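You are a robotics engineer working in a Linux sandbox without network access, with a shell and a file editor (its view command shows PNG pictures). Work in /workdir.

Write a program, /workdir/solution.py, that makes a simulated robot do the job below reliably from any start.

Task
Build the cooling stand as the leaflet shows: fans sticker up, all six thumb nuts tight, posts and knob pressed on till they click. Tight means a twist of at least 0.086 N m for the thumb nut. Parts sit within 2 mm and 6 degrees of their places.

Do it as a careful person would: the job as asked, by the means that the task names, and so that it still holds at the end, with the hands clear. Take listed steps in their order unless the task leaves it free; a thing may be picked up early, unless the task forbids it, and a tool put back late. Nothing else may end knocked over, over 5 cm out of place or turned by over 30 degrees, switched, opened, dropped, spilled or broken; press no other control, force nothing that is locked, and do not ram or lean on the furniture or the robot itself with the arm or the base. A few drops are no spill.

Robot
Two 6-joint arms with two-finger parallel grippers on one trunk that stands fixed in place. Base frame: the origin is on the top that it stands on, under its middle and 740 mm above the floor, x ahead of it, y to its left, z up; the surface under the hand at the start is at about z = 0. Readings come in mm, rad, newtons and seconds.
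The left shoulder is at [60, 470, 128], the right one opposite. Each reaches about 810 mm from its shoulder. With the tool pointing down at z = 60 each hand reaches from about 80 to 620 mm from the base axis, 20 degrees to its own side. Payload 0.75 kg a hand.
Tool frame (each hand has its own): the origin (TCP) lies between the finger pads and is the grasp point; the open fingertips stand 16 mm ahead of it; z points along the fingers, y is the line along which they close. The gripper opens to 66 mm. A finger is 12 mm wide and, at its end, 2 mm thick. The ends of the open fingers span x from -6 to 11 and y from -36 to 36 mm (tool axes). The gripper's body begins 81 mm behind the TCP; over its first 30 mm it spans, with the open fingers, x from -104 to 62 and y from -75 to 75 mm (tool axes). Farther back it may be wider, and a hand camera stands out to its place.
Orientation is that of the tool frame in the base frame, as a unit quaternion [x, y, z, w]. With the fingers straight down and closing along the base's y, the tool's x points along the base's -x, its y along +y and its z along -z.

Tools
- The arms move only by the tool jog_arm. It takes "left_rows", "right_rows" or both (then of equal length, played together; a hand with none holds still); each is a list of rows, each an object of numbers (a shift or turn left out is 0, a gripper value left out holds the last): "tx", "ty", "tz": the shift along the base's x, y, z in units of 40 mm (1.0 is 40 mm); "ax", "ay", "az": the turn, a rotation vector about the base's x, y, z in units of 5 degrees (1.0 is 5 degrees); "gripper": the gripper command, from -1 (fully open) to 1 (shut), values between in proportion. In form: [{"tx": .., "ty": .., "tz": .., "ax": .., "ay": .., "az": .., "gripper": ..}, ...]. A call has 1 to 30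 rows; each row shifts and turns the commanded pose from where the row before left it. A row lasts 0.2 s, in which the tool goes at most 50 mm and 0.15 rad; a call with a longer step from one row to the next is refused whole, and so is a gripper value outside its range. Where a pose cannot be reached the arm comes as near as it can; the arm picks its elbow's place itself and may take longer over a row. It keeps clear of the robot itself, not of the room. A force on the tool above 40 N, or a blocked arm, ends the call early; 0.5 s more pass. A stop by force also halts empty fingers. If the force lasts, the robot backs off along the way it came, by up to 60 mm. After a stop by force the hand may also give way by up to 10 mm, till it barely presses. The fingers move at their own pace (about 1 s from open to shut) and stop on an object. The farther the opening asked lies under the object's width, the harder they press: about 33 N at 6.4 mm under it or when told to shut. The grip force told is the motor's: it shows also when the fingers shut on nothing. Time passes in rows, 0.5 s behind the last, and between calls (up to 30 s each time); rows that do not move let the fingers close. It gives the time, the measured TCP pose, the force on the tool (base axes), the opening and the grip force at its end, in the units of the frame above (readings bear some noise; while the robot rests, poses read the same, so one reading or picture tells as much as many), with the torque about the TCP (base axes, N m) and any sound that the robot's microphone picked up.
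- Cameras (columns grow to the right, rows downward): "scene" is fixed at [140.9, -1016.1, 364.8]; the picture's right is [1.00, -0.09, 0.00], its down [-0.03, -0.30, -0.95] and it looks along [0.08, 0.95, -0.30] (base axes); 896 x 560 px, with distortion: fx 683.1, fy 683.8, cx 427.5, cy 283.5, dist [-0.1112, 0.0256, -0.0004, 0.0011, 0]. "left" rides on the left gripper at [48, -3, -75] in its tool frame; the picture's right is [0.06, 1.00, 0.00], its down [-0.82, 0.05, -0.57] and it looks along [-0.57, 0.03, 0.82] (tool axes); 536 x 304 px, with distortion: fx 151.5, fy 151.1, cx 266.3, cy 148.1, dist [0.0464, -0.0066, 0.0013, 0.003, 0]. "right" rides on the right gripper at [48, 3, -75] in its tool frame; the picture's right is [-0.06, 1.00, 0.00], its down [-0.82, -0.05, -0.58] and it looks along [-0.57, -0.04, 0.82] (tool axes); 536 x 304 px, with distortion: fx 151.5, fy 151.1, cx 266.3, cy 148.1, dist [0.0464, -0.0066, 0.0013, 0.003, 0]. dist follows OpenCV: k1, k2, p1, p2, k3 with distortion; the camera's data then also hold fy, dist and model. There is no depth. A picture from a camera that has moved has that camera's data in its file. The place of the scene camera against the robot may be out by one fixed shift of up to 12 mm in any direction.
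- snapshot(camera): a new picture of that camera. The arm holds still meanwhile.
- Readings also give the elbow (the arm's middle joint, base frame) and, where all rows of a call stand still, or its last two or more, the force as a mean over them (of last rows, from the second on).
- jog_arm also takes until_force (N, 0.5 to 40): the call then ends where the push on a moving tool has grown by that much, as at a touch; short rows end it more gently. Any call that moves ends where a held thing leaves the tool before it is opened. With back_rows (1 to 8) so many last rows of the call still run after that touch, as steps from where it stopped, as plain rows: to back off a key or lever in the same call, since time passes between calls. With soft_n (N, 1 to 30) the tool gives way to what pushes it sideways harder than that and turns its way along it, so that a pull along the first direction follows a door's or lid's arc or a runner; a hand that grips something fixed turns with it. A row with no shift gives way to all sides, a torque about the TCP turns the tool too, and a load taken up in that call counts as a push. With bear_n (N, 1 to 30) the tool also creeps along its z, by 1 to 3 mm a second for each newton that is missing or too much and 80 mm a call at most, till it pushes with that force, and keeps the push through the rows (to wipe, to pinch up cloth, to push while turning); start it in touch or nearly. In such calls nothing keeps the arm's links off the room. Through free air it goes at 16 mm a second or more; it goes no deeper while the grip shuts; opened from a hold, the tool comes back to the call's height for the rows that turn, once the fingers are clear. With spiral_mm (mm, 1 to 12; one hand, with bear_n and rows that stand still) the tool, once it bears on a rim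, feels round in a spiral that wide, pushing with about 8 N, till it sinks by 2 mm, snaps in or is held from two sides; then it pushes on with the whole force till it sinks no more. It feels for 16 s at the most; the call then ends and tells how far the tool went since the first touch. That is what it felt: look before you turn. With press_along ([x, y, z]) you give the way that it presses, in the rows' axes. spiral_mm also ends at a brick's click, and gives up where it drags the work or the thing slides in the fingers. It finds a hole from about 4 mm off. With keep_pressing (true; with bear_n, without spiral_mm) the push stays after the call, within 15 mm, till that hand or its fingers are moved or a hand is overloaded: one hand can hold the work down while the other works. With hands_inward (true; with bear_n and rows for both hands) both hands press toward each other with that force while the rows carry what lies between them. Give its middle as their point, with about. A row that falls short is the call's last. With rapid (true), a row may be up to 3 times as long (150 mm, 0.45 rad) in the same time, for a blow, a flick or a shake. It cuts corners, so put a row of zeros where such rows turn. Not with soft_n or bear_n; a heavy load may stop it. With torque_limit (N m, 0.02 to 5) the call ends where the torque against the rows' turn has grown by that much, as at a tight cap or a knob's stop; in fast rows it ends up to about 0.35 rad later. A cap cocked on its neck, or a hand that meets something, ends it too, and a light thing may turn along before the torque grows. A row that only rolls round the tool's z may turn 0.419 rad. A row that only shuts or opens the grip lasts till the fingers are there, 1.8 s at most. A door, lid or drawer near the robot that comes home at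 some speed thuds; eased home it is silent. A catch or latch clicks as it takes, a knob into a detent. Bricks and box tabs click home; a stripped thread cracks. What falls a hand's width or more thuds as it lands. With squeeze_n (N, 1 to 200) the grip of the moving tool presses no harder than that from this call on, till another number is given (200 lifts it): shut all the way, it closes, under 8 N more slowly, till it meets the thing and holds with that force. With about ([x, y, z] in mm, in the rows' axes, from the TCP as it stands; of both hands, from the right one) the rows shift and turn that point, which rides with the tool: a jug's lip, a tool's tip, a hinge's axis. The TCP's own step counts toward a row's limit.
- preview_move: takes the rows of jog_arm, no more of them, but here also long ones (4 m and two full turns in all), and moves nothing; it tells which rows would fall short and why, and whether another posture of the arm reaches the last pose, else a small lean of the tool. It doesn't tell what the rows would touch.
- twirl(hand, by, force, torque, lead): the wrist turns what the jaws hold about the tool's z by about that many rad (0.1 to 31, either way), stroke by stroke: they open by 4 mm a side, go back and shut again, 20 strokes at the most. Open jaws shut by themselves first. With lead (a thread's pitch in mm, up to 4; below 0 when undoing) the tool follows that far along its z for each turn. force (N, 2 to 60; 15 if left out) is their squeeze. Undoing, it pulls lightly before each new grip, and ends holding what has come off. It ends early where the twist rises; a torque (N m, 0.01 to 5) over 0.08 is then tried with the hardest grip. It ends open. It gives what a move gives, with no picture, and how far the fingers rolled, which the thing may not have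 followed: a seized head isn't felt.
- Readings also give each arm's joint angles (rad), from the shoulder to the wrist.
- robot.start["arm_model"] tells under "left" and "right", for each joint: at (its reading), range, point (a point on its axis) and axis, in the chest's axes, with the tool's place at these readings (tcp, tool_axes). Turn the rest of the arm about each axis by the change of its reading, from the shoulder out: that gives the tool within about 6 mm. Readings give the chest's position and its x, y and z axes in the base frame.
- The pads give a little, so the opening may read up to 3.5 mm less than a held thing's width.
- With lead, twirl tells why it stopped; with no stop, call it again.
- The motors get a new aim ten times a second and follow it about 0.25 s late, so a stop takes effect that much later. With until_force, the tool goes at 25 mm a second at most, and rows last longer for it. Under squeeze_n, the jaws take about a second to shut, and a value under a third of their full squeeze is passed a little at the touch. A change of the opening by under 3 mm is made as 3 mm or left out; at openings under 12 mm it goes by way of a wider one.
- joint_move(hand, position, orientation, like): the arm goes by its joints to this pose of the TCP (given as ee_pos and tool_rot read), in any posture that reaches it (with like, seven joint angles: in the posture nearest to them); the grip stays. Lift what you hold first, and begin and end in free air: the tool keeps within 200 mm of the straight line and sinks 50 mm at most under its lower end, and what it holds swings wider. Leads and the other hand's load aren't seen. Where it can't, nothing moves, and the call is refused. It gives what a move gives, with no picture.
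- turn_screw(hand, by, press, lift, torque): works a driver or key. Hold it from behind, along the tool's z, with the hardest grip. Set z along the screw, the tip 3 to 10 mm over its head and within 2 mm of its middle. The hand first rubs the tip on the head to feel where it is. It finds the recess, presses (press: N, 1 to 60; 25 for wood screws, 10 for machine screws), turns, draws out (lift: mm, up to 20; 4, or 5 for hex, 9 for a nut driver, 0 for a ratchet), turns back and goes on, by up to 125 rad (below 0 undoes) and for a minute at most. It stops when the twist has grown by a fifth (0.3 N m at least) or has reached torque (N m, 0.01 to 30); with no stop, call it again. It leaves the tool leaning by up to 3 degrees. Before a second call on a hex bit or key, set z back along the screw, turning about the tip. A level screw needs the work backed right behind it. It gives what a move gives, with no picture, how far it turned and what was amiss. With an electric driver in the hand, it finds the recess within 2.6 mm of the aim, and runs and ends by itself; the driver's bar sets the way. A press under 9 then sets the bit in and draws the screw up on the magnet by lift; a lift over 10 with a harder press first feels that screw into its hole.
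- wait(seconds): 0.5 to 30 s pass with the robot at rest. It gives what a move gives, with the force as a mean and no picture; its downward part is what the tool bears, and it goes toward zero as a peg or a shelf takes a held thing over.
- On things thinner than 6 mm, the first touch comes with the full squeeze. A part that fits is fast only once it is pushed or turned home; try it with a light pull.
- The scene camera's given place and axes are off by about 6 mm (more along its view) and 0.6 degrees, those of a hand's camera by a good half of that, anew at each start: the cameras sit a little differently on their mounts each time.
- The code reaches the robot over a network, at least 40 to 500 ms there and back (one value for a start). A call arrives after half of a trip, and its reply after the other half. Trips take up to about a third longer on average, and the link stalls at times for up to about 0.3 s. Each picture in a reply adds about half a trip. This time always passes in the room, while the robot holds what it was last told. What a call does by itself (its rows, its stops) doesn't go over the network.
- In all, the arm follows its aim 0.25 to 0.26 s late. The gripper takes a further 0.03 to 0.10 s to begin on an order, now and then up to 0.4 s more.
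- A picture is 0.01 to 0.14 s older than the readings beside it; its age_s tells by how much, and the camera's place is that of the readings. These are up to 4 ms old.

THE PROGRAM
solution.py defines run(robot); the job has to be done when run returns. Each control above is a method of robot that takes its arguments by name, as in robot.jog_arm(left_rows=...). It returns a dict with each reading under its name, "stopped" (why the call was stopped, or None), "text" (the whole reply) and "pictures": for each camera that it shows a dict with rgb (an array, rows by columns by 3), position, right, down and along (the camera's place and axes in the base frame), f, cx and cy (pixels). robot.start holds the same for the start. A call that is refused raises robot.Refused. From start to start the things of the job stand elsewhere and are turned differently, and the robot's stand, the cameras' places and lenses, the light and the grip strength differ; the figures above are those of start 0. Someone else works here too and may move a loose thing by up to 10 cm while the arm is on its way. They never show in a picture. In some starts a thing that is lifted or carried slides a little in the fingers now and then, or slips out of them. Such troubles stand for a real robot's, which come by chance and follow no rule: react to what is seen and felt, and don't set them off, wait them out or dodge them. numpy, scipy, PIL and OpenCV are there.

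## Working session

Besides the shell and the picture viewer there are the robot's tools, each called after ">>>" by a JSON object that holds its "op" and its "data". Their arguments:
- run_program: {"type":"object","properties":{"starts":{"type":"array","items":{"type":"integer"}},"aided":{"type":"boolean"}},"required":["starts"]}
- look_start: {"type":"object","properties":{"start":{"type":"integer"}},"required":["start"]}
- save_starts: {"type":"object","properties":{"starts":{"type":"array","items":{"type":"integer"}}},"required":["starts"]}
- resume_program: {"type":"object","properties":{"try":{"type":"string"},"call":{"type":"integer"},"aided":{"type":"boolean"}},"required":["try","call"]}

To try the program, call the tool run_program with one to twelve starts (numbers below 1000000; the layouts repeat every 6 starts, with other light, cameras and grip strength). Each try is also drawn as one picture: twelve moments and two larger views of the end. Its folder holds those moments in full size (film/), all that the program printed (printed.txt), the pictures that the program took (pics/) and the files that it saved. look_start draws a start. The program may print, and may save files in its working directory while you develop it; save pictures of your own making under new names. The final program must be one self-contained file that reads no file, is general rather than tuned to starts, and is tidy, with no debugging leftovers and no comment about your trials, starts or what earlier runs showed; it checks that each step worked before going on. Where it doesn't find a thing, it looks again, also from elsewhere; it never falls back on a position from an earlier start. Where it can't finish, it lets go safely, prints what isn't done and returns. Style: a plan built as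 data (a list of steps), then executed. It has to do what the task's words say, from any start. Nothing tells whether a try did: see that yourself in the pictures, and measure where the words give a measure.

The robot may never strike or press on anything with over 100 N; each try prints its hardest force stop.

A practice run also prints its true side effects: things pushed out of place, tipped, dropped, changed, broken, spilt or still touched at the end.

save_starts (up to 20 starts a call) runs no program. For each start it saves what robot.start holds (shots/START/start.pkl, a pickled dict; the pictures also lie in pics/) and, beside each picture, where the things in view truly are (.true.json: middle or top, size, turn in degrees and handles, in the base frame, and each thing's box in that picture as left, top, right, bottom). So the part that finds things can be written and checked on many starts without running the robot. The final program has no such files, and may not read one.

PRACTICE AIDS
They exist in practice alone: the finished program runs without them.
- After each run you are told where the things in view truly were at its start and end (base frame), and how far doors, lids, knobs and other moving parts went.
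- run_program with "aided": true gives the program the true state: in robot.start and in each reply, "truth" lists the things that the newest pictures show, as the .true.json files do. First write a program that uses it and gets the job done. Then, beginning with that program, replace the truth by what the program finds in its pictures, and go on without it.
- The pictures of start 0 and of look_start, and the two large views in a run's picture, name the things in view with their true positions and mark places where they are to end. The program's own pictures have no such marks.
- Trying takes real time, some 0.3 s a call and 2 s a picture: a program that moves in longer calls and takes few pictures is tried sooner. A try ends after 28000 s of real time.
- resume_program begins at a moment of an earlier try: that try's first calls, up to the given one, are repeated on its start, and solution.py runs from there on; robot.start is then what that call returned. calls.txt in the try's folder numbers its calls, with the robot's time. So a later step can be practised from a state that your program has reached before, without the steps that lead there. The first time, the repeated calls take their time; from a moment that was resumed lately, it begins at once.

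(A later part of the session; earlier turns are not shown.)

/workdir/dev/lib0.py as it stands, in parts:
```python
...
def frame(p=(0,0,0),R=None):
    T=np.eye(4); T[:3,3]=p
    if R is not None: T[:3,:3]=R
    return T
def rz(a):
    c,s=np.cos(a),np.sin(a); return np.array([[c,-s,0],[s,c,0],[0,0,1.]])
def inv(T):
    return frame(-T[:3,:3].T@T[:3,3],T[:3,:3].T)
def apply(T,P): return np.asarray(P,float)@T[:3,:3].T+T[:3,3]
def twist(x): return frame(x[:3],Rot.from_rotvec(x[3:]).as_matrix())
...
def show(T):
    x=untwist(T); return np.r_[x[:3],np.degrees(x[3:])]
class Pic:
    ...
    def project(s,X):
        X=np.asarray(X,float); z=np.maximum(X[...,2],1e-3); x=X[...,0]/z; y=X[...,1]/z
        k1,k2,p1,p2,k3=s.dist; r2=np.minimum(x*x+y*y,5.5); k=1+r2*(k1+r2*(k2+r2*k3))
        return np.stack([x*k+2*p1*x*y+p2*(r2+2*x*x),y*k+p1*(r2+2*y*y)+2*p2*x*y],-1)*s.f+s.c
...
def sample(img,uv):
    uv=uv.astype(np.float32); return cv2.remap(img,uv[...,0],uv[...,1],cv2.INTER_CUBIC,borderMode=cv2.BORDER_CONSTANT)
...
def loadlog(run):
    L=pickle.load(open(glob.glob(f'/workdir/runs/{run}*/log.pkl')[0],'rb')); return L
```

View /workdir/v/a.png

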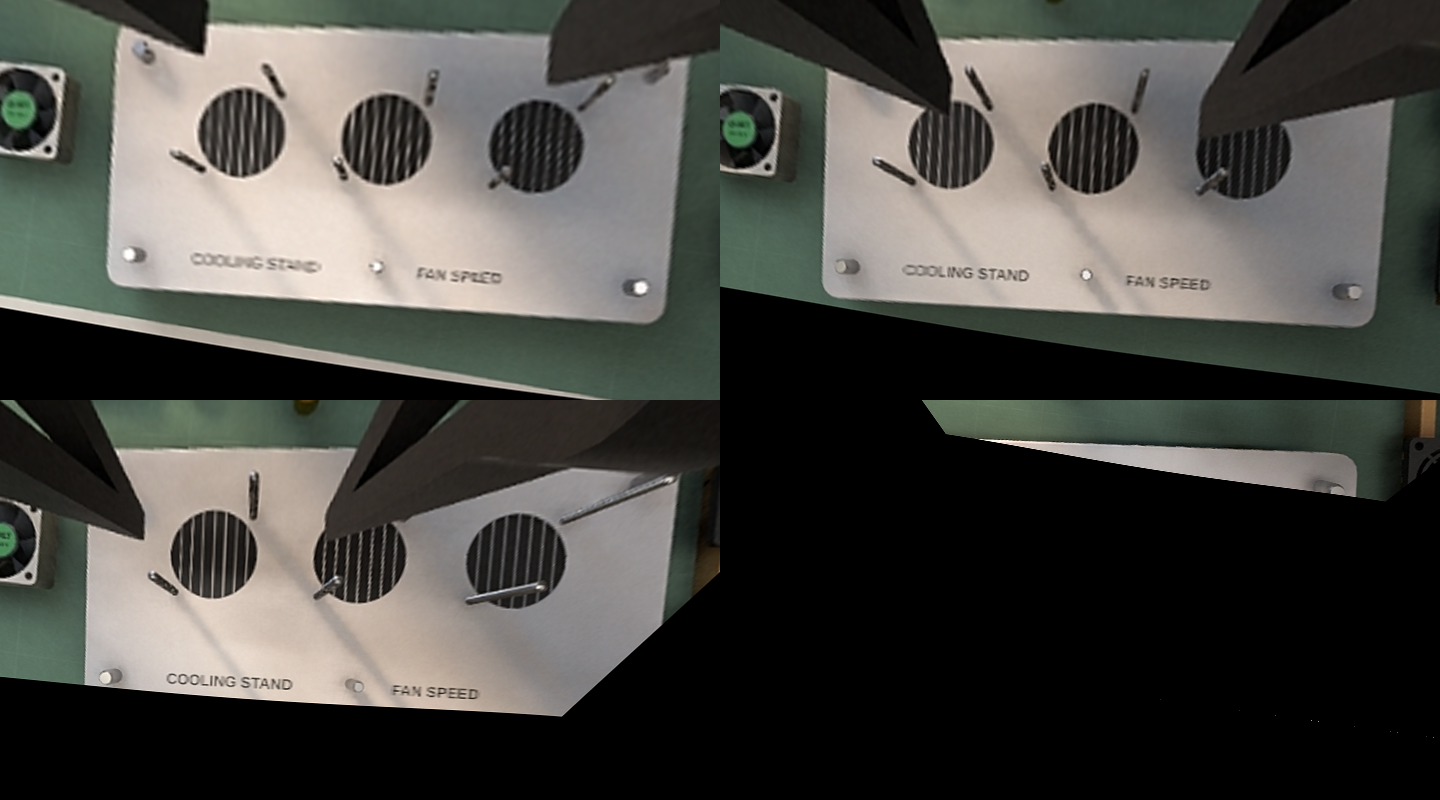

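```bash
cd /workdir/dev; cat >> lib0.py <<'E'
def circle(cx,cy,z,r,n,sign=1):
    a=(np.arange(n)+.5)*2*np.pi/n; N=np.c_[np.cos(a),np.sin(a),np.zeros(n)]
    return np.c_[np.array([cx,cy,z])+r*N, sign*N]
def rounded(hx,hy,z,r,step,nc=3):
    out=[]
    for k in range(4):
        a,b=(hx,hy) if k%2==0 else (hy,hx); n=max(2,int(2*(b-r)/step)); t=((np.arange(n)+.5)/n*2-1)*(b-r)
        P=np.c_[np.full(n,a),t,np.full(n,z)]; N=np.tile([1.,0,0],(n,1))
        an=(np.arange(nc)+.5)/nc*np.pi/2; Nc=np.c_[np.cos(an),np.sin(an),np.zeros(nc)]
        P=np.r_[P,np.array([a-r,b-r,z])+r*Nc]; N=np.r_[N,Nc]; R=rz(k*np.pi/2)
        out.append(np.c_[P@R.T,N@R.T])
    return np.vstack(out)
def normals(pic,T,M):
    P=M[:,:3]; N=M[:,3:6]; t=np.cross([0,0,1.],N)
    uv=pic.project(apply(T,P)); dt=pic.project(apply(T,P+.1*t))-uv; dn=pic.project(apply(T,P+.1*N))-uv
    n=np.c_[dt[:,1],-dt[:,0]]; n/=np.linalg.norm(n,axis=1)[:,None]+1e-12; n*=np.sign((n*dn).sum(1))[:,None]
    return uv,n
def measure(img,uv,n,reach):
    s=np.arange(-reach-1,reach+1.01,.25); t=np.c_[-n[:,1],n[:,0]]
    v=sum(sample(img,uv[:,None]+s[None,:,None]*n[:,None]+k*t[:,None]) for k in (-.7,0,.7))/3
    g=(v[:,:-6]+v[:,1:-5]+v[:,2:-4]-v[:,4:-2]-v[:,5:-1]-v[:,6:])/3; sc=s[3:-3]
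    pk=(g[:,1:-1]>=g[:,:-2])&(g[:,1:-1]>g[:,2:])
    sco=np.where(pk,g[:,1:-1]*np.exp(-.5*(sc[1:-1]/reach)**2),0); i=sco.argmax(1)+1; r=np.arange(len(i))
    a,b,c=g[r,i-1],g[r,i],g[r,i+1]; d=sc[i]+.25*.5*(a-c)/np.minimum(a-2*b+c,-1e-6)
    st=np.where(sco.max(1)>0,b,0); h,w=img.shape[:2]
    st[(uv[:,0]<3)|(uv[:,0]>w-4)|(uv[:,1]<3)|(uv[:,1]>h-4)]=0
    return np.where(st>0,d,0),st
def fit(pic,T,M,reaches,img=None,thr=8,mask=None):
    img=pic.gray if img is None else img
    for reach in reaches:
        uv,n=normals(pic,T,M); d,st=measure(img,uv,n,reach); ok=(st>thr)&(apply(T,M[:,:3])[:,2]>20)
        if mask is not None:
            ok&=cv2.remap(mask,uv[None,:,0].astype(np.float32),uv[None,:,1].astype(np.float32),cv2.INTER_NEAREST)[0]==0
        q=uv+d[:,None]*n; sig=max(.3,reach/3)
        for it in range(5):
            p0=pic.project(apply(T,M[:,:3])); r=((q-p0)*n).sum(1)
            J=np.stack([((pic.project(apply(T@twist(e*1e-4),M[:,:3]))-p0)*n).sum(1)/1e-4 for e in np.eye(6)],1)
            w=ok/(1+(r/sig)**2)**2
            H=J.T@(J*w[:,None])+np.diag([1e-4]*3+[1]*3); T=T@twist(np.linalg.solve(H,J.T@(w*r)))
    return T,dict(q=q,n=n,r=r,ok=ok,w=w,H=H,uv=p0)
def draw(pic,info,S=3,crop=None):
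    im=cv2.resize(pic.rgb,None,fx=S,fy=S,interpolation=cv2.INTER_CUBIC)
    for p,w in zip(info['uv'],info['w']):
        if np.abs(p).max()<3000: cv2.circle(im,tuple(np.round(((p+.5)*S-.5)*16).astype(int)),16,(0,255,0) if w>.3 else (255,0,0),-1,cv2.LINE_AA,4)
    if crop: im=im[crop[1]*S:crop[3]*S,crop[0]*S:crop[2]*S]
    return im
def sheet(ims,cols,path='/workdir/v/a.png'):
    h=max(i.shape[0] for i in ims); w=max(i.shape[1] for i in ims); W=np.zeros((h*((len(ims)-1)//cols+1),w*cols,3),np.uint8)
    for k,i in enumerate(ims): W[k//cols*h:k//cols*h+i.shape[0],k%cols*w:k%cols*w+i.shape[1]]=i if i.ndim==3 else i[...,None]
    cv2.imwrite(path,W[...,::-1])
E
cat > a2.py <<'E'
from lib0 import *
from scipy.optimize import least_squares
L=loadlog('004'); pics=[Pic(r['pictures']['right']) for n,k,r in L if n=='snapshot']
B=frame((274,-206,26),rz(np.radians(-85)))
def model(g):
    return np.vstack([rounded(145,70,0,g[3],6,5)]+[circle(g[4]+i*g[0],g[1],0,g[2],36,-1) for i in (-1,0,1)])
g=np.array([76,14,23,12,0.])
use=[0,1,2,3,4,5,6,13,14,15]
Ts=[];ims=[];infos=[]
C=None
for k in use:
    p=pics[k]; T=inv(p.T)@B
    best=None
    sm=cv2.GaussianBlur(cv2.morphologyEx(p.gray,cv2.MORPH_OPEN,np.ones((3,3))),(0,0),1)
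    for dx in (-20,0,20):
      for dy in (-20,0,20):
        T1,info=fit(p,T@frame((dx,dy,0)),model(g),[16,12,8,6,4,3,2],sm,4)
        if best is None or info['w'].sum()>best[1]['w'].sum(): best=(T1,info)
    T,info=fit(p,best[0],model(g),[2,1.5,1.5])
    Ts.append(T); infos.append(info)
for rep in range(3):
    def res(x):
        M=model(x[:5]); out=[]
        for j,k in enumerate(use):
            i=infos[j]; uv=pics[k].project(apply(Ts[j]@twist(x[6+6*j:12+6*j]*[1,1,1,.01,.01,.01]),M[:,:3]))
            out.append((((i['q']-uv)*i['n']).sum(1)-x[5])[i['ok']])
        return np.concatenate(out)
    M0=len(model(g))
    s=least_squares(res,np.r_[g,0,np.zeros(6*len(use))],loss='cauchy',f_scale=.2,max_nfev=30)
    g=s.x[:5]; print(g,s.x[5],np.median(np.abs(s.fun)))
    for j,k in enumerate(use):
        Ts[j]=Ts[j]@twist(s.x[6+6*j:12+6*j]*[1,1,1,.01,.01,.01])
        if rep<2: Ts[j],infos[j]=fit(pics[k],Ts[j],model(g),[1.5])
for j,k in enumerate(use): print(k,infos[j]['w'].sum(),show(inv(pics[k].T)@B@inv(Ts[j])), show(pics[k].T@Ts[j]))
pickle.dump((use,Ts),open('a2.pkl','wb'))
sheet([draw(pics[k],infos[j],2,(0,0,536,190)) for j,k in enumerate(use[:8])],2)
E
python3 a2.py
```

```text
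Traceback (most recent call last):
  File "/workdir/dev/a2.py", line 29, in <module>
    s=least_squares(res,np.r_[g,0,np.zeros(6*len(use))],loss='cauchy',f_scale=.2,max_nfev=30)
  File "/workdir/dev/a2.py", line 26, in res
    out.append((((i['q']-uv)*i['n']).sum(1)-x[5])[i['ok']])
                  ~~~~~~^~~
ValueError: operands could not be broadcast together with shapes (254,2) (258,2) 
```

```bash
cd /workdir/dev; sed -i 's/n=max(2,int(2\*(b-r)\/step))/n=max(2,int(1.7*b\/step))/' lib0.py; python3 a2.py
```

```text
[75.486 15.01  23.028 10.751  0.249] -0.028427223066218952 0.08387201150147941
[75.486 14.997 23.021 10.485  0.283] -0.039417126180432104 0.08357954166418285
[75.485 14.996 23.02  10.475  0.282] -0.040265403572963265 0.08370299418203846
0 202.91036099959032 [-11.677   1.047 -11.331   2.869   5.29   -1.039] [ 292.568 -216.283   19.048   -1.129   -5.04   -88.893]
1 166.90502449081197 [-10.934   0.997 -11.151   2.577   4.642  -0.394] [ 288.024 -210.603   18.962   -1.24    -4.655  -88.014]
2 144.69783840713995 [-10.14    1.723 -10.047   2.652   4.168  -0.017] [ 285.267 -207.669   19.156   -1.078   -4.638  -87.365]
3 125.92947970387311 [-10.586   2.44   -9.936   2.641   4.353  -0.137] [ 281.594 -205.605   21.573   -0.769   -4.803  -87.511]
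4 128.6702425861181 [-9.995 -0.107 -9.599  1.744  4.797  0.385] [ 286.647 -207.951   14.546   -1.926   -4.64   -87.292]
5 155.9324556645484 [-5.23  -3.122 -8.643 -2.816  4.357 -0.279] [ 280.743 -208.461   18.045   -1.031   -4.783  -87.669]
6 156.05765658180076 [-8.844  7.362 -8.862  4.334  0.54  -3.202] [ 287.492 -215.039   18.85    -1.058   -4.972  -87.807]
13 155.13324950748756 [-11.307   5.034  -9.086   3.283   4.687  -0.848] [ 279.819 -205.489   21.256   -0.569   -5.136  -88.363]
14 155.04458641679653 [-11.138   4.689  -9.375   3.185   4.688  -0.823] [ 279.871 -205.708   21.325   -0.649   -5.071  -88.332]
15 153.94480984128066 [-11.13    4.736  -9.256   3.218   4.681  -0.829] [ 279.83  -205.661   21.402   -0.618   -5.091  -88.336]
```

View /workdir/v/a.png

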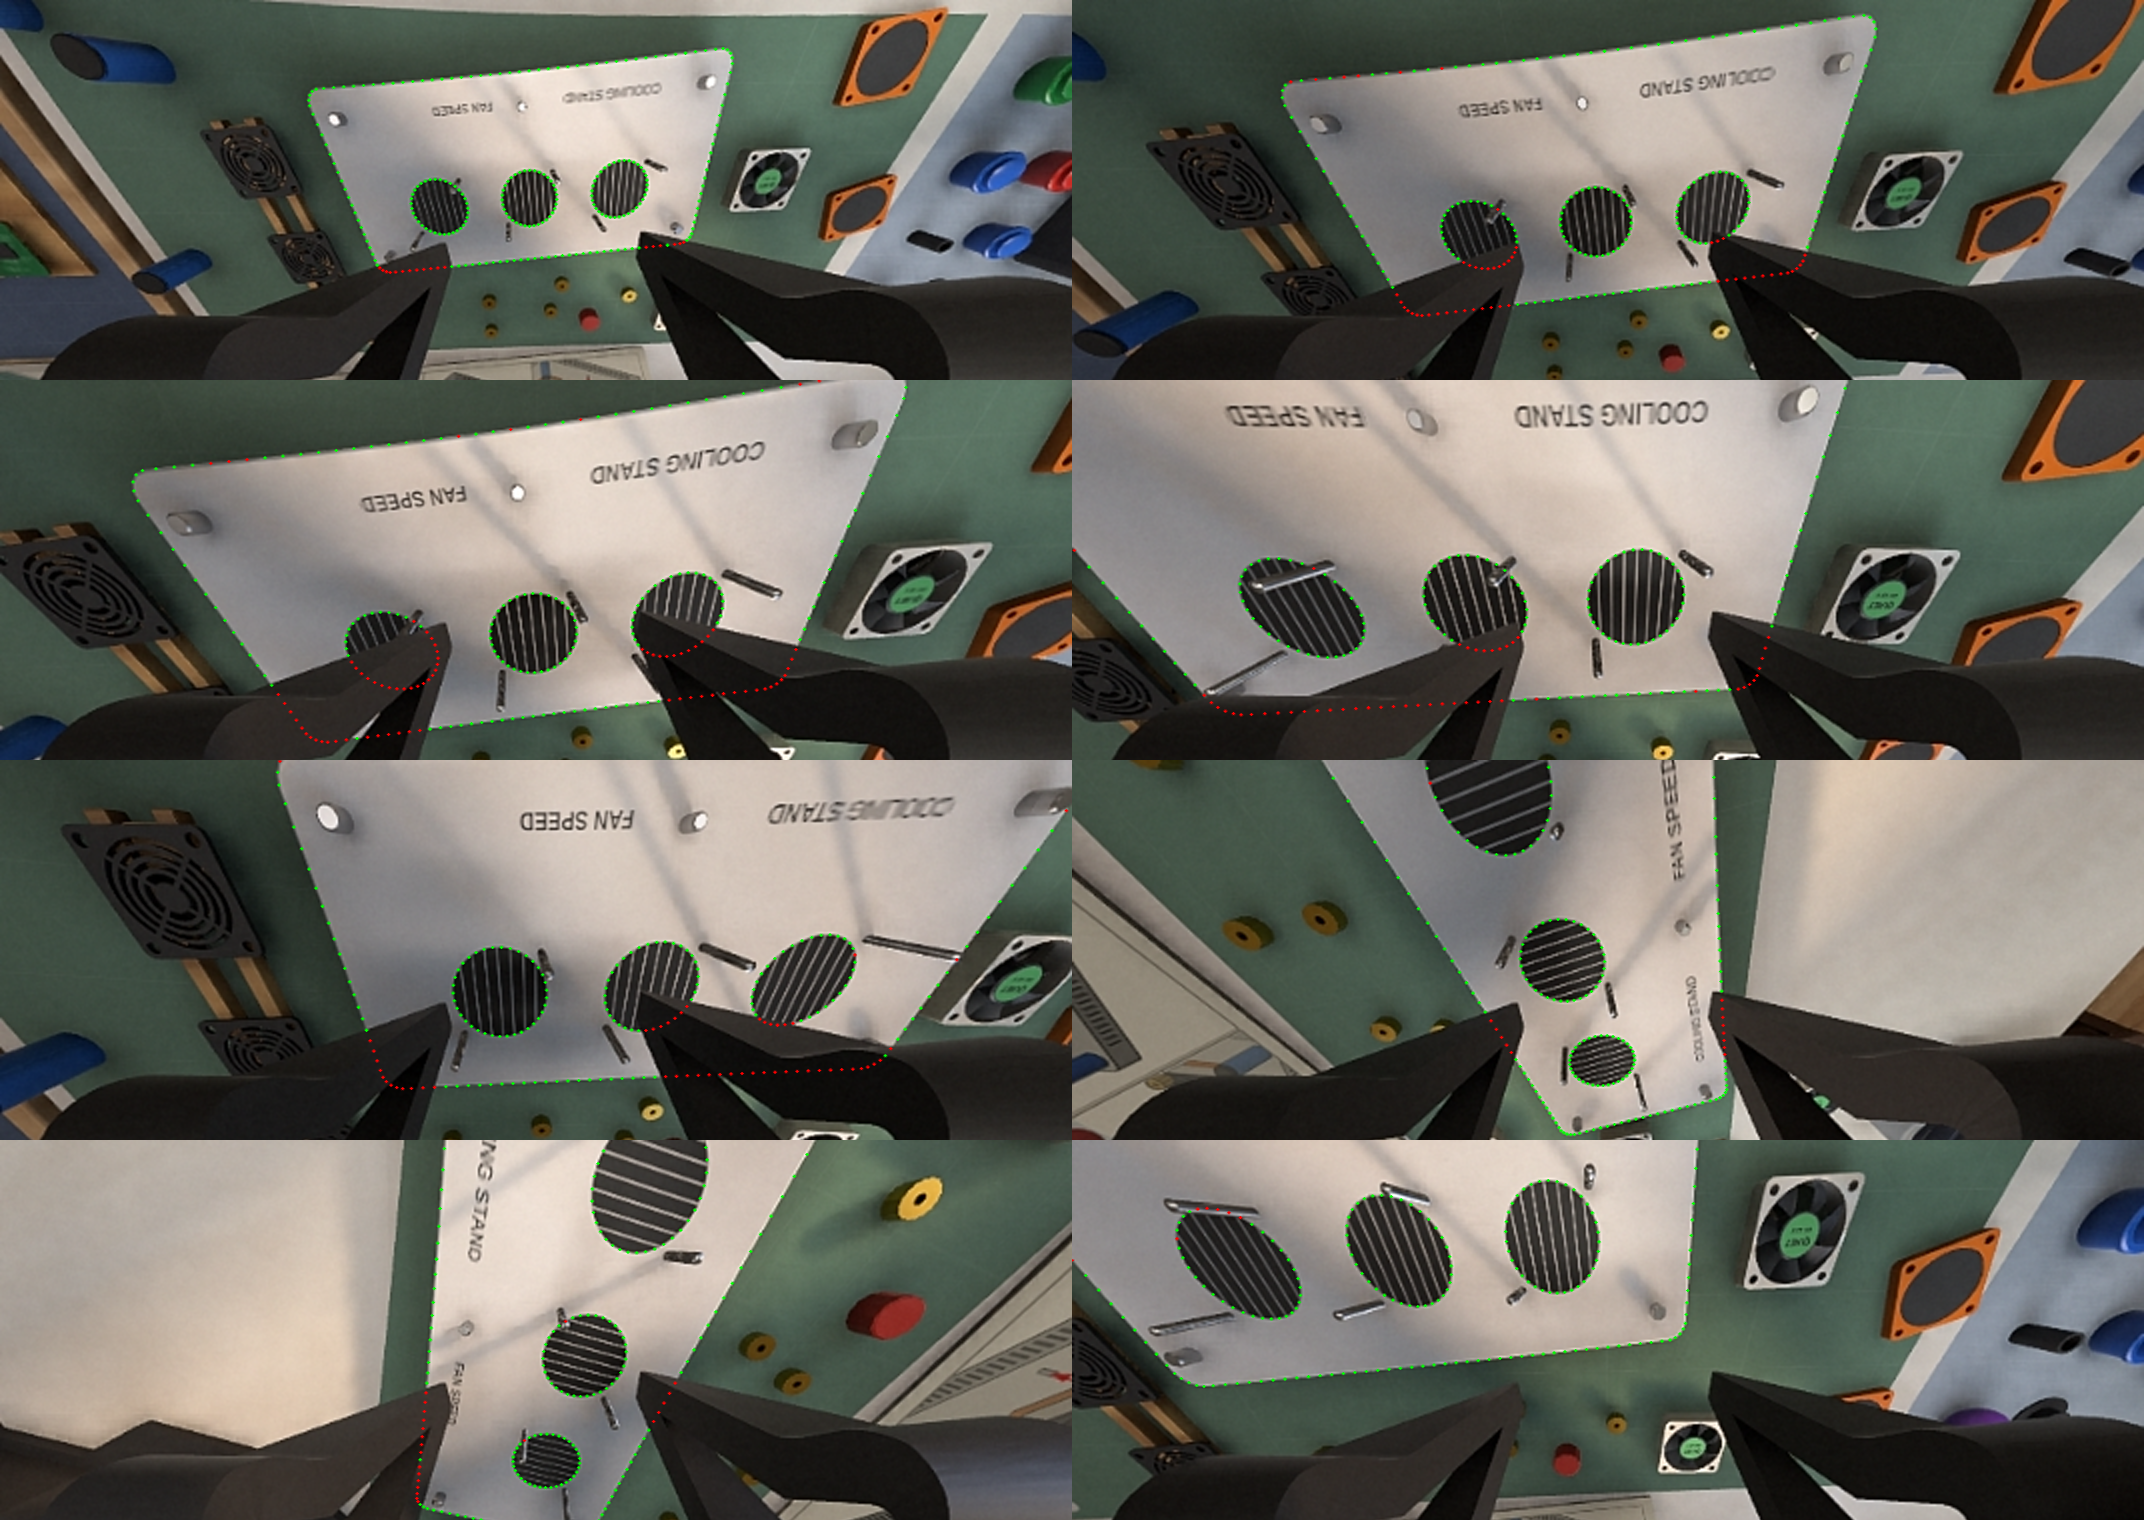

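```bash
cd /workdir/dev; cat > kin0.py <<'E'
class Chain:
    def __init__(s,m,chest):
        k=[0,1,3,4,5,6]; s.q0=np.array(m['at'])[k]; s.pt=np.array(m['point'])[k]+chest; ax=np.array(m['axis'])[k]
        s.ax=ax/np.linalg.norm(ax,axis=1)[:,None]; s.lim=np.array(m['range'])[k]
        s.T0=frame(np.array(m['tcp'])+chest,Rot.from_matrix(np.array(m['tool_axes']).T).as_matrix())
    def fk(s,q,jac=False):
        T=np.eye(4); A=[];P=[]
        for i in range(6):
            A.append(T[:3,:3]@s.ax[i]); P.append(apply(T,s.pt[i]))
            R=cv2.Rodrigues(s.ax[i]*(q[i]-s.q0[i]))[0]; T=T@frame(s.pt[i]-R@s.pt[i],R)
        T=T@s.T0
        if not jac: return T
        A=np.array(A); return T,np.r_[np.cross(A,T[:3,3]-np.array(P)).T,A.T]
    def ik(s,T,q):
        q=np.array(q,float)
        for _ in range(40):
            F,J=s.fk(q,True); e=np.r_[T[:3,3]-F[:3,3],Rot.from_matrix(T[:3,:3]@F[:3,:3].T).as_rotvec()]
            d=np.linalg.solve(J,e); q+=d*min(1,.4/(np.abs(d).max()+1e-12))
            if np.abs(d).max()<1e-7: break
        return q
def read(r,h): return frame(r[h+'_ee_pos'],Rot.from_quat(r[h+'_tool_rot']).as_matrix())
def joints(r,h): return np.array(r[h+'_joint angles'])[[0,1,3,4,5,6]]
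def down(p,yaw=0,pitch=0,roll=0): return frame(p,rz(np.radians(yaw))@Rot.from_euler('yx',[pitch,roll],degrees=True).as_matrix()@np.diag([-1.,1,-1]))
E
cat > rig0.py <<'E'
class Rig:
    def __init__(s,robot):
        s.robot=robot; s.r=robot.start; s.log=[]
        s.ch={h:Chain(robot.start['arm_model'][h],np.array([0,0,128.])) for h in ('left','right')}
        s.cmd={h:s.ch[h].T0.copy() for h in s.ch}; s.qc={h:s.ch[h].q0.copy() for h in s.ch}
        s.log.append(('start',{},robot.start,None))
    def call(s,name,tag=None,**k):
        r=getattr(s.robot,name)(**k)
        if name!='snapshot': s.r=r
        s.log.append((name,k,r,dict(tag=tag,qc={h:v.copy() for h,v in s.qc.items()})))
        if r['stopped']: print('STOP',r['stopped'])
        return r
    def path(s,h,qs,g=None,tag=None,**k):
        rows=[]
        for q in qs:
            T=s.ch[h].fk(q); C=s.cmd[h]
            v=np.r_[(T[:3,3]-C[:3,3])/40,np.degrees(Rot.from_matrix(T[:3,:3]@C[:3,:3].T).as_rotvec())/5]
            row=dict(zip(('tx','ty','tz','ax','ay','az'),map(float,v)))
            if g is not None: row['gripper']=g
            rows.append(row); s.cmd[h]=T; s.qc[h]=np.array(q)
        for i in range(0,len(rows),30): r=s.call('jog_arm',tag,**{h+'_rows':rows[i:i+30]},**k)
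        return r
    def goto(s,h,T,g=None,tag=None,step=30,**k):
        C=s.cmd[h]; d=T[:3,3]-C[:3,3]; w=Rot.from_matrix(T[:3,:3]@C[:3,:3].T).as_rotvec()
        n=int(max(1,np.ceil(np.linalg.norm(d)/step),np.ceil(np.linalg.norm(w)/.12))); qs=[]; q=s.qc[h]
        for i in range(1,n+1):
            q=s.ch[h].ik(frame(C[:3,3]+d*i/n,Rot.from_rotvec(w*i/n).as_matrix()@C[:3,:3]),q); qs.append(q)
        return s.path(h,qs,g,tag,**k)
    def snap(s,c,tag=None): return s.call('snapshot',tag,camera=c)
    def save(s): pickle.dump(s.log,open('log.pkl','wb'))
E
cat > e1.py <<'E'
def run(robot):
    g=Rig(robot); h='right'
    try:
        g.goto('left',down((330,330,250)))
        g.goto(h,down((300,-300,200)))
        g.goto(h,down((265,-206,110)))
        q0=g.qc[h].copy()
        for j in range(6):
            st=[.004,.005,.005,.008,.008,.008][j]
            for k in list(range(1,8))+list(range(6,-8,-1))+list(range(-6,1)):
                q=q0.copy(); q[j]+=k*st; g.path(h,[q],tag=('step',j))
                if k%2==0 and j in (0,3,4,5) : g.snap(h,('step',j))
        for k in range(6): g.call('wait',('wait',),seconds=2)
        rng=np.random.default_rng(0)
        for k in range(40):
            T=down((rng.uniform(190,340),rng.uniform(-330,-80),rng.uniform(100,220)),rng.uniform(-70,70),rng.uniform(-12,12),rng.uniform(-12,12))
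            g.goto(h,T,tag=('cal',)); g.snap(h,('cal',))
    finally: g.save()
E
cat > mk.sh <<'E'
#!/bin/sh
cd /workdir/dev; cat lib0.py kin0.py rig0.py "$@" > ../solution.py
E
chmod +x mk.sh; ./mk.sh e1.py
cat > a3.py <<'E'
from lib0 import *
exec(open('kin0.py').read())
d=pickle.load(open('../shots/0/start.pkl','rb')); ch=Chain(d['arm_model']['right'],np.array([0,0,128.]))
for n,k,r in loadlog('004')[::6]:
    if n=='jog_arm': print(show(inv(ch.fk(joints(r,'right')))@read(r,'right')))
E
python3 a3.py
```

```text
[ 0.178 -0.139  0.247  0.033  0.046  0.069]
[-0.386  0.106 -0.418 -0.002 -0.038 -0.037]
[-0.483 -0.253 -0.106  0.018 -0.041  0.081]
[ 0.147  0.066  0.205  0.059  0.112 -0.032]
[ 0.043 -0.29   0.196  0.013  0.042  0.074]
[-0.167 -0.06   0.134  0.07   0.037 -0.034]
[ 0.342  0.076  0.301  0.118  0.004 -0.036]
[ 0.217  0.104 -0.352  0.04  -0.033 -0.04 ]
[-0.221 -0.074 -0.174 -0.085  0.003 -0.025]
[-0.228 -0.165 -0.039  0.039 -0.074  0.077]
```

>>> {"op": "run_program", "data": {"starts": [0,1,4], "aided": true}}

```text
start 0: the program ran to its end; ended at 252 s after 313 calls; force stops 0; side effects: none; picture: runs/005_start0/film.png
truly, at the start (base frame, mm): cooling stand base middle [274.0, -206.0, 31.0], turned -85.0 degrees; dust filter middle [198.0, 60.0, 4.0], turned -81.0 degrees; white fan middle [104.0, -21.0, 8.0], turned -71.0 degrees; finger guard middle [268.0, -420.0, 11.0], turned -84.0 degrees; dust filter middle [309.0, 107.0, 4.0], turned -69.0 degrees; white fan middle [280.0, 4.0, 8.0], turned -89.0 degrees; finger guard middle [349.0, -411.0, 11.0], turned -84.0 degrees; dust filter middle [406.0, 96.0, 4.0], turned -80.0 degrees; white fan middle [421.0, -31.0, 8.0], turned -92.0 degrees; finger guard middle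 [431.0, -402.0, 11.0], turned -84.0 degrees; thumb nut middle [419.0, -179.0, 6.0], turned 127.0 degrees; thumb nut middle [399.0, -93.0, 6.0], turned 96.0 degrees; thumb nut middle [384.0, -168.0, 6.0], turned 99.0 degrees; thumb nut middle [405.0, -246.0, 6.0], turned 80.0 degrees; thumb nut middle [447.0, -247.0, 6.0], turned 80.0 degrees; thumb nut middle [422.0, -313.0, 6.0], turned 66.0 degrees
truly, at the end (base frame, mm): cooling stand base middle [274.0, -206.0, 31.0], turned -85.0 degrees; dust filter middle [198.0, 60.0, 4.0], turned -81.0 degrees; white fan middle [104.0, -21.0, 8.0], turned -71.0 degrees; finger guard middle [268.0, -420.0, 11.0], turned -84.0 degrees; dust filter middle [309.0, 107.0, 4.0], turned -69.0 degrees; white fan middle [280.0, 4.0, 8.0], turned -89.0 degrees; finger guard middle [349.0, -411.0, 11.0], turned -84.0 degrees; dust filter middle [406.0, 96.0, 4.0], turned -80.0 degrees; white fan middle [421.0, -31.0, 8.0], turned -92.0 degrees; finger guard middle [431.0, -402.0, 11.0], turned -84.0 degrees; thumb nut middle [419.0, -179.0, 6.0], turned 127.0 degrees; thumb nut middle [399.0, -93.0, 6.0], turned 96.0 degrees; thumb nut middle [384.0, -168.0, 6.0], turned 99.0 degrees; thumb nut middle [405.0, -246.0, 6.0], turned 80.0 degrees; thumb nut middle [447.0, -247.0, 6.0], turned 80.0 degrees; thumb nut middle [422.0, -313.0, 6.0], turned 66.0 degrees

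start 1: the program ran to its end; ended at 276 s after 313 calls; force stops 0; side effects: none; picture: runs/005_start1/film.png
truly, at the start (base frame, mm): cooling stand base middle [258.0, -204.0, 31.0], turned -87.0 degrees; dust filter middle [95.0, -29.0, 4.0], turned -55.0 degrees; white fan middle [179.0, -5.0, 8.0], turned -99.0 degrees; finger guard middle [269.0, -416.0, 11.0], turned -96.0 degrees; dust filter middle [212.0, 108.0, 4.0], turned -75.0 degrees; white fan middle [256.0, -3.0, 8.0], turned -76.0 degrees; finger guard middle [351.0, -425.0, 11.0], turned -96.0 degrees; dust filter middle [308.0, 114.0, 4.0], turned -89.0 degrees; white fan middle [414.0, -20.0, 8.0], turned -74.0 degrees; finger guard middle [432.0, -434.0, 11.0], turned -96.0 degrees; thumb nut middle [312.0, 1.0, 6.0], turned 90.0 degrees; thumb nut middle [434.0, -184.0, 6.0], turned 111.0 degrees; thumb nut middle [367.0, -115.0, 6.0], turned 115.0 degrees; thumb nut middle [431.0, -243.0, 6.0], turned 63.0 degrees; thumb nut middle [377.0, -239.0, 6.0], turned 102.0 degrees; thumb nut middle [393.0, -282.0, 6.0], turned 78.0 degrees
truly, at the end (base frame, mm): cooling stand base middle [258.0, -204.0, 31.0], turned -87.0 degrees; dust filter middle [95.0, -29.0, 4.0], turned -55.0 degrees; white fan middle [179.0, -5.0, 8.0], turned -99.0 degrees; finger guard middle [269.0, -416.0, 11.0], turned -96.0 degrees; dust filter middle [212.0, 108.0, 4.0], turned -75.0 degrees; white fan middle [256.0, -3.0, 8.0], turned -76.0 degrees; finger guard middle [351.0, -425.0, 11.0], turned -96.0 degrees; dust filter middle [308.0, 114.0, 4.0], turned -89.0 degrees; white fan middle [414.0, -20.0, 8.0], turned -74.0 degrees; finger guard middle [432.0, -434.0, 11.0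], turned -96.0 degrees; thumb nut middle [312.0, 1.0, 6.0], turned 90.0 degrees; thumb nut middle [434.0, -184.0, 6.0], turned 111.0 degrees; thumb nut middle [367.0, -115.0, 6.0], turned 115.0 degrees; thumb nut middle [431.0, -243.0, 6.0], turned 63.0 degrees; thumb nut middle [377.0, -239.0, 6.0], turned 102.0 degrees; thumb nut middle [393.0, -282.0, 6.0], turned 78.0 degrees

start 4: the program ran to its end; ended at 311 s after 313 calls; force stops 0; side effects: none; picture: runs/005_start4/film.png
truly, at the start (base frame, mm): cooling stand base middle [248.0, -216.0, 31.0], turned -105.0 degrees; dust filter middle [151.0, 81.0, 4.0], turned -91.0 degrees; white fan middle [202.0, -13.0, 8.0], turned -84.0 degrees; finger guard middle [222.0, -420.0, 11.0], turned -94.0 degrees; dust filter middle [297.0, 93.0, 4.0], turned -76.0 degrees; white fan middle [279.0, 3.0, 8.0], turned -103.0 degrees; finger guard middle [304.0, -425.0, 11.0], turned -94.0 degrees; dust filter middle [435.0, 99.0, 4.0], turned -89.0 degrees; white fan middle [412.0, 1.0, 8.0], turned -78.0 degrees; finger guard middle [386.0, -431.0, 11.0], turned -94.0 degrees; thumb nut middle [434.0, -220.0, 6.0], turned 65.0 degrees; thumb nut middle [386.0, -138.0, 6.0], turned 104.0 degrees; thumb nut middle [388.0, -203.0, 6.0], turned 91.0 degrees; thumb nut middle [422.0, -281.0, 6.0], turned 82.0 degrees; thumb nut middle [386.0, -289.0, 6.0], turned 92.0 degrees; thumb nut middle [419.0, -331.0, 6.0], turned 111.0 degrees
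truly, at the end (base frame, mm): cooling stand base middle [248.0, -216.0, 31.0], turned -105.0 degrees; dust filter middle [151.0, 81.0, 4.0], turned -91.0 degrees; white fan middle [202.0, -13.0, 8.0], turned -84.0 degrees; finger guard middle [222.0, -420.0, 11.0], turned -94.0 degrees; dust filter middle [297.0, 93.0, 4.0], turned -76.0 degrees; white fan middle [279.0, 3.0, 8.0], turned -103.0 degrees; finger guard middle [304.0, -425.0, 11.0], turned -94.0 degrees; dust filter middle [435.0, 99.0, 4.0], turned -89.0 degrees; white fan middle [412.0, 1.0, 8.0], turned -78.0 degrees; finger guard middle [386.0, -431.0, 11.0], turned -94.0 degrees; thumb nut middle [434.0, -220.0, 6.0], turned 65.0 degrees; thumb nut middle [386.0, -138.0, 6.0], turned 104.0 degrees; thumb nut middle [388.0, -203.0, 6.0], turned 91.0 degrees; thumb nut middle [422.0, -281.0, 6.0], turned 82.0 degrees; thumb nut middle [386.0, -289.0, 6.0], turned 92.0 degrees; thumb nut middle [419.0, -331.0, 6.0], turned 111.0 degrees
```

```bash
cd /workdir/dev; cat >> lib0.py <<'E'
def plot(series,w=600,h=300,title=''):
    im=np.full((h,w,3),255,np.uint8); A=np.vstack([np.c_[s[0],s[1]] for s in series]); lo=A.min(0); hi=A.max(0)+1e-9
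    f=lambda x,y:(int(40+(x-lo[0])/(hi[0]-lo[0])*(w-50)),int(h-20-(y-lo[1])/(hi[1]-lo[1])*(h-40)))
    cols=[(220,0,0),(0,140,0),(0,0,220),(200,120,0),(150,0,150),(0,150,150)]
    if lo[1]<0<hi[1]: cv2.line(im,f(lo[0],0),f(hi[0],0),(200,200,200))
    for k,s in enumerate(series):
        P=[f(x,y) for x,y in zip(s[0],s[1])]
        for i,p in enumerate(P):
            cv2.circle(im,p,2,cols[k%6],-1)
            if i and len(s)<3: cv2.line(im,P[i-1],p,cols[k%6],1,cv2.LINE_AA)
    cv2.putText(im,f'{title} x[{lo[0]:.3g},{hi[0]:.3g}] y[{lo[1]:.3g},{hi[1]:.3g}]',(5,14),0,.45,(0,0,0),1,cv2.LINE_AA)
    return im
E
cat > a4.py <<'E'
from lib0 import *
exec(open('kin0.py').read())
S={}
for s in (0,1,4):
    L=loadlog(f'005_start{s}'); ch=Chain(L[0][2]['arm_model']['right'],np.array([0,0,128.]))
    for j in range(6):
        D=[(x['qc']['right'],r) for n,k,r,x in L[1:] if n=='jog_arm' and x['tag']==('step',j)]
        qc=np.array([d[0] for d in D]); q=np.array([joints(d[1],'right') for d in D])
        S.setdefault(j,[]).append(((qc[:,j]-qc[-1,j])*1e3,(q[:,j]-qc[-1,j])*1e3))
        tau=np.array([ch.fk(a,True)[1].T@np.r_[np.array(d[1]['right_wrist_force'])/1e3,d[1]['right_moment']] for a,d in zip(q,D)])
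        e=(qc-q)[:,j]; print(s,j,'kp,off',np.polyfit(e,-tau[:,j],1), 'e range',e.min(),e.max())
    print([ (r['right_ee_pos']) for n,k,r,x in L[1:] if n=='wait'])
    D=[(x['qc']['right'],r) for n,k,r,x in L[1:] if n=='jog_arm' and x['tag']==('cal',)]
    e=np.array([d[0]-joints(d[1],'right') for d in D])*1e3
    if s==0: print(np.c_[e[1:],np.diff([d[0] for d in D],axis=0)][:24])
sheet([plot(S[j],title=f'J{j}') for j in range(6)],3)
E
python3 a4.py
```

```text
0 0 kp,off [62.225  0.517] e range -0.013701136536729774 -0.0007011365367297628
0 1 kp,off [66.667 -0.074] e range -0.019745985398053154 0.013254014601946851
0 2 kp,off [618.496  -0.693] e range -0.007525049833349895 0.007474950166650229
0 3 kp,off [33.465 -0.49 ] e range 0.004568275861227503 0.021568275861227504
0 4 kp,off [104.54    0.534] e range -0.01764917317100867 0.00435082682899135
0 5 kp,off [4.873 0.087] e range -0.023734895416632318 -0.006734895416632303
[[264.2, -207.2, 109.9], [264.2, -207.1, 110.0], [264.1, -207.1, 110.0], [264.0, -207.1, 110.0], [264.0, -207.1, 110.0], [264.0, -206.9, 110.1]]
[[  4.048  13.01  -13.187  -1.141   6.69   -4.39    0.379   0.412  -0.706  -0.299   0.635  -1.769]
 [ -6.667 -26.381  22.739  19.335 -19.794  -1.905  -0.653  -0.376   0.371   0.355  -0.094   1.145]
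 [  5.54   10.608  17.919  11.152 -38.443  -2.812   0.495   0.026   0.263  -0.088  -0.406   0.612]
 [  4.965   7.846   0.267  -7.666  -4.289  -1.008  -0.12    0.09   -0.502  -0.033   0.585  -2.183]
 [  6.501   9.979  17.975   1.543 -14.199   9.727   0.041   0.058   0.285  -0.107  -0.404   0.705]
 [  3.058  -3.94   16.06   17.573 -27.791   4.978   0.215   0.242  -0.649   0.095   0.45    1.077]
 [  1.96  -12.226  11.969   4.2   -12.082  -4.73   -0.301  -0.421   0.744   0.062  -0.501  -1.629]
 [  2.707  -0.349  11.033  15.692 -26.168  -3.183   0.334   0.335  -0.547   0.105   0.47    1.962]
 [  3.025  -7.69   16.113   4.102 -20.322  -1.931  -0.145  -0.531   0.714  -0.404  -0.404  -1.464]
 [  0.809  15.767  16.725  17.025 -27.097   0.876  -0.168   0.088   0.065   0.236  -0.199   0.3  ]
 [  4.096   1.979   4.929   7.035 -28.17    2.55    0.422   0.364  -0.511  -0.076   0.077   1.604]
 [ -2.466   5.936   0.71   22.277 -13.921 -13.78   -0.157   0.046  -0.112   0.187   0.07   -0.997]
 [ -3.561 -26.3     8.49   12.346 -12.507 -14.199  -0.338  -0.121   0.039  -0.027   0.19   -0.488]
 [ 13.3   -12.995   1.464   0.193  -9.519  -3.996   0.279  -0.041   0.074   0.011  -0.118  -0.785]
 [  4.179  14.329 -15.526  10.357   5.324   5.165  -0.1     0.601  -0.578   0.073   0.336   0.051]
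 [  8.799 -25.775   5.842  -1.173  -2.031  11.045   0.365  -0.359   0.187  -0.29    0.007   0.499]
 [  1.198   6.994   8.694  16.566 -18.875  -2.869  -0.312   0.026   0.223   0.217  -0.439   0.347]
 [  7.259 -29.309  27.249  17.975 -32.554   4.051   0.13   -0.183   0.11    0.083   0.33    1.396]
 [  1.329  -0.17    8.67   12.027 -23.235  -7.891  -0.327   0.05   -0.19   -0.015   0.174  -0.385]
 [ 13.76  -19.591  22.876   3.634 -22.79    2.906   0.298  -0.263   0.282  -0.327  -0.143  -0.928]
 [ -5.8    14.563  18.405  16.547 -31.845  -3.796  -0.418   0.132   0.195   0.193  -0.351   0.23 ]
 [  5.949  12.859  -2.975  19.397 -14.176 -12.278   0.15    0.148  -0.249   0.099   0.14   -0.179]
 [  4.476   4.525   5.574   3.648 -12.083  -1.225  -0.029   0.032  -0.143  -0.203   0.278  -0.413]
 [ 12.138  15.972   4.201  10.949 -18.241  -8.002   0.296   0.056   0.126   0.195  -0.446  -0.33 ]]
1 0 kp,off [44.311  0.278] e range -0.014482381663120991 0.0005176183368790221
1 1 kp,off [72.694  0.252] e range -0.02470943142287007 0.013290568577129933
1 2 kp,off [385.465   1.979] e range -0.0174646211018481 0.0035353788981518086
1 3 kp,off [17.084 -0.156] e range 0.0006578500901543854 0.018657850090154388
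1 4 kp,off [173.237   0.146] e range -0.008681226751820148 0.009318773248179868
1 5 kp,off [7.518 0.061] e range -0.02061434460769529 -0.0026143446076953847
[[263.6, -208.1, 108.1], [263.6, -208.1, 108.0], [263.6, -208.1, 107.9], [263.6, -208.1, 107.9], [263.6, -208.1, 107.9], [263.6, -208.1, 107.8]]
4 0 kp,off [38.814  0.251] e range -0.012564722809228046 -0.0005647228092280354
4 1 kp,off [66.257 -0.375] e range -0.01994967013387216 0.018050329866127847
4 2 kp,off [534.71    3.675] e range -0.016105147060378133 -0.001105147060378231
4 3 kp,off [22.101 -0.199] e range -0.0013306974108054995 0.018669302589194504
4 4 kp,off [107.45   -0.415] e range -0.010842538183990946 0.00915746181600885
4 5 kp,off [0.411 0.015] e range -0.018700304627553233 -0.0007003046275533276
[[263.4, -207.5, 109.3], [263.4, -207.3, 109.6], [263.4, -207.2, 109.7], [263.3, -207.2, 109.7], [263.3, -207.1, 109.7], [263.3, -207.1, 109.7]]
```

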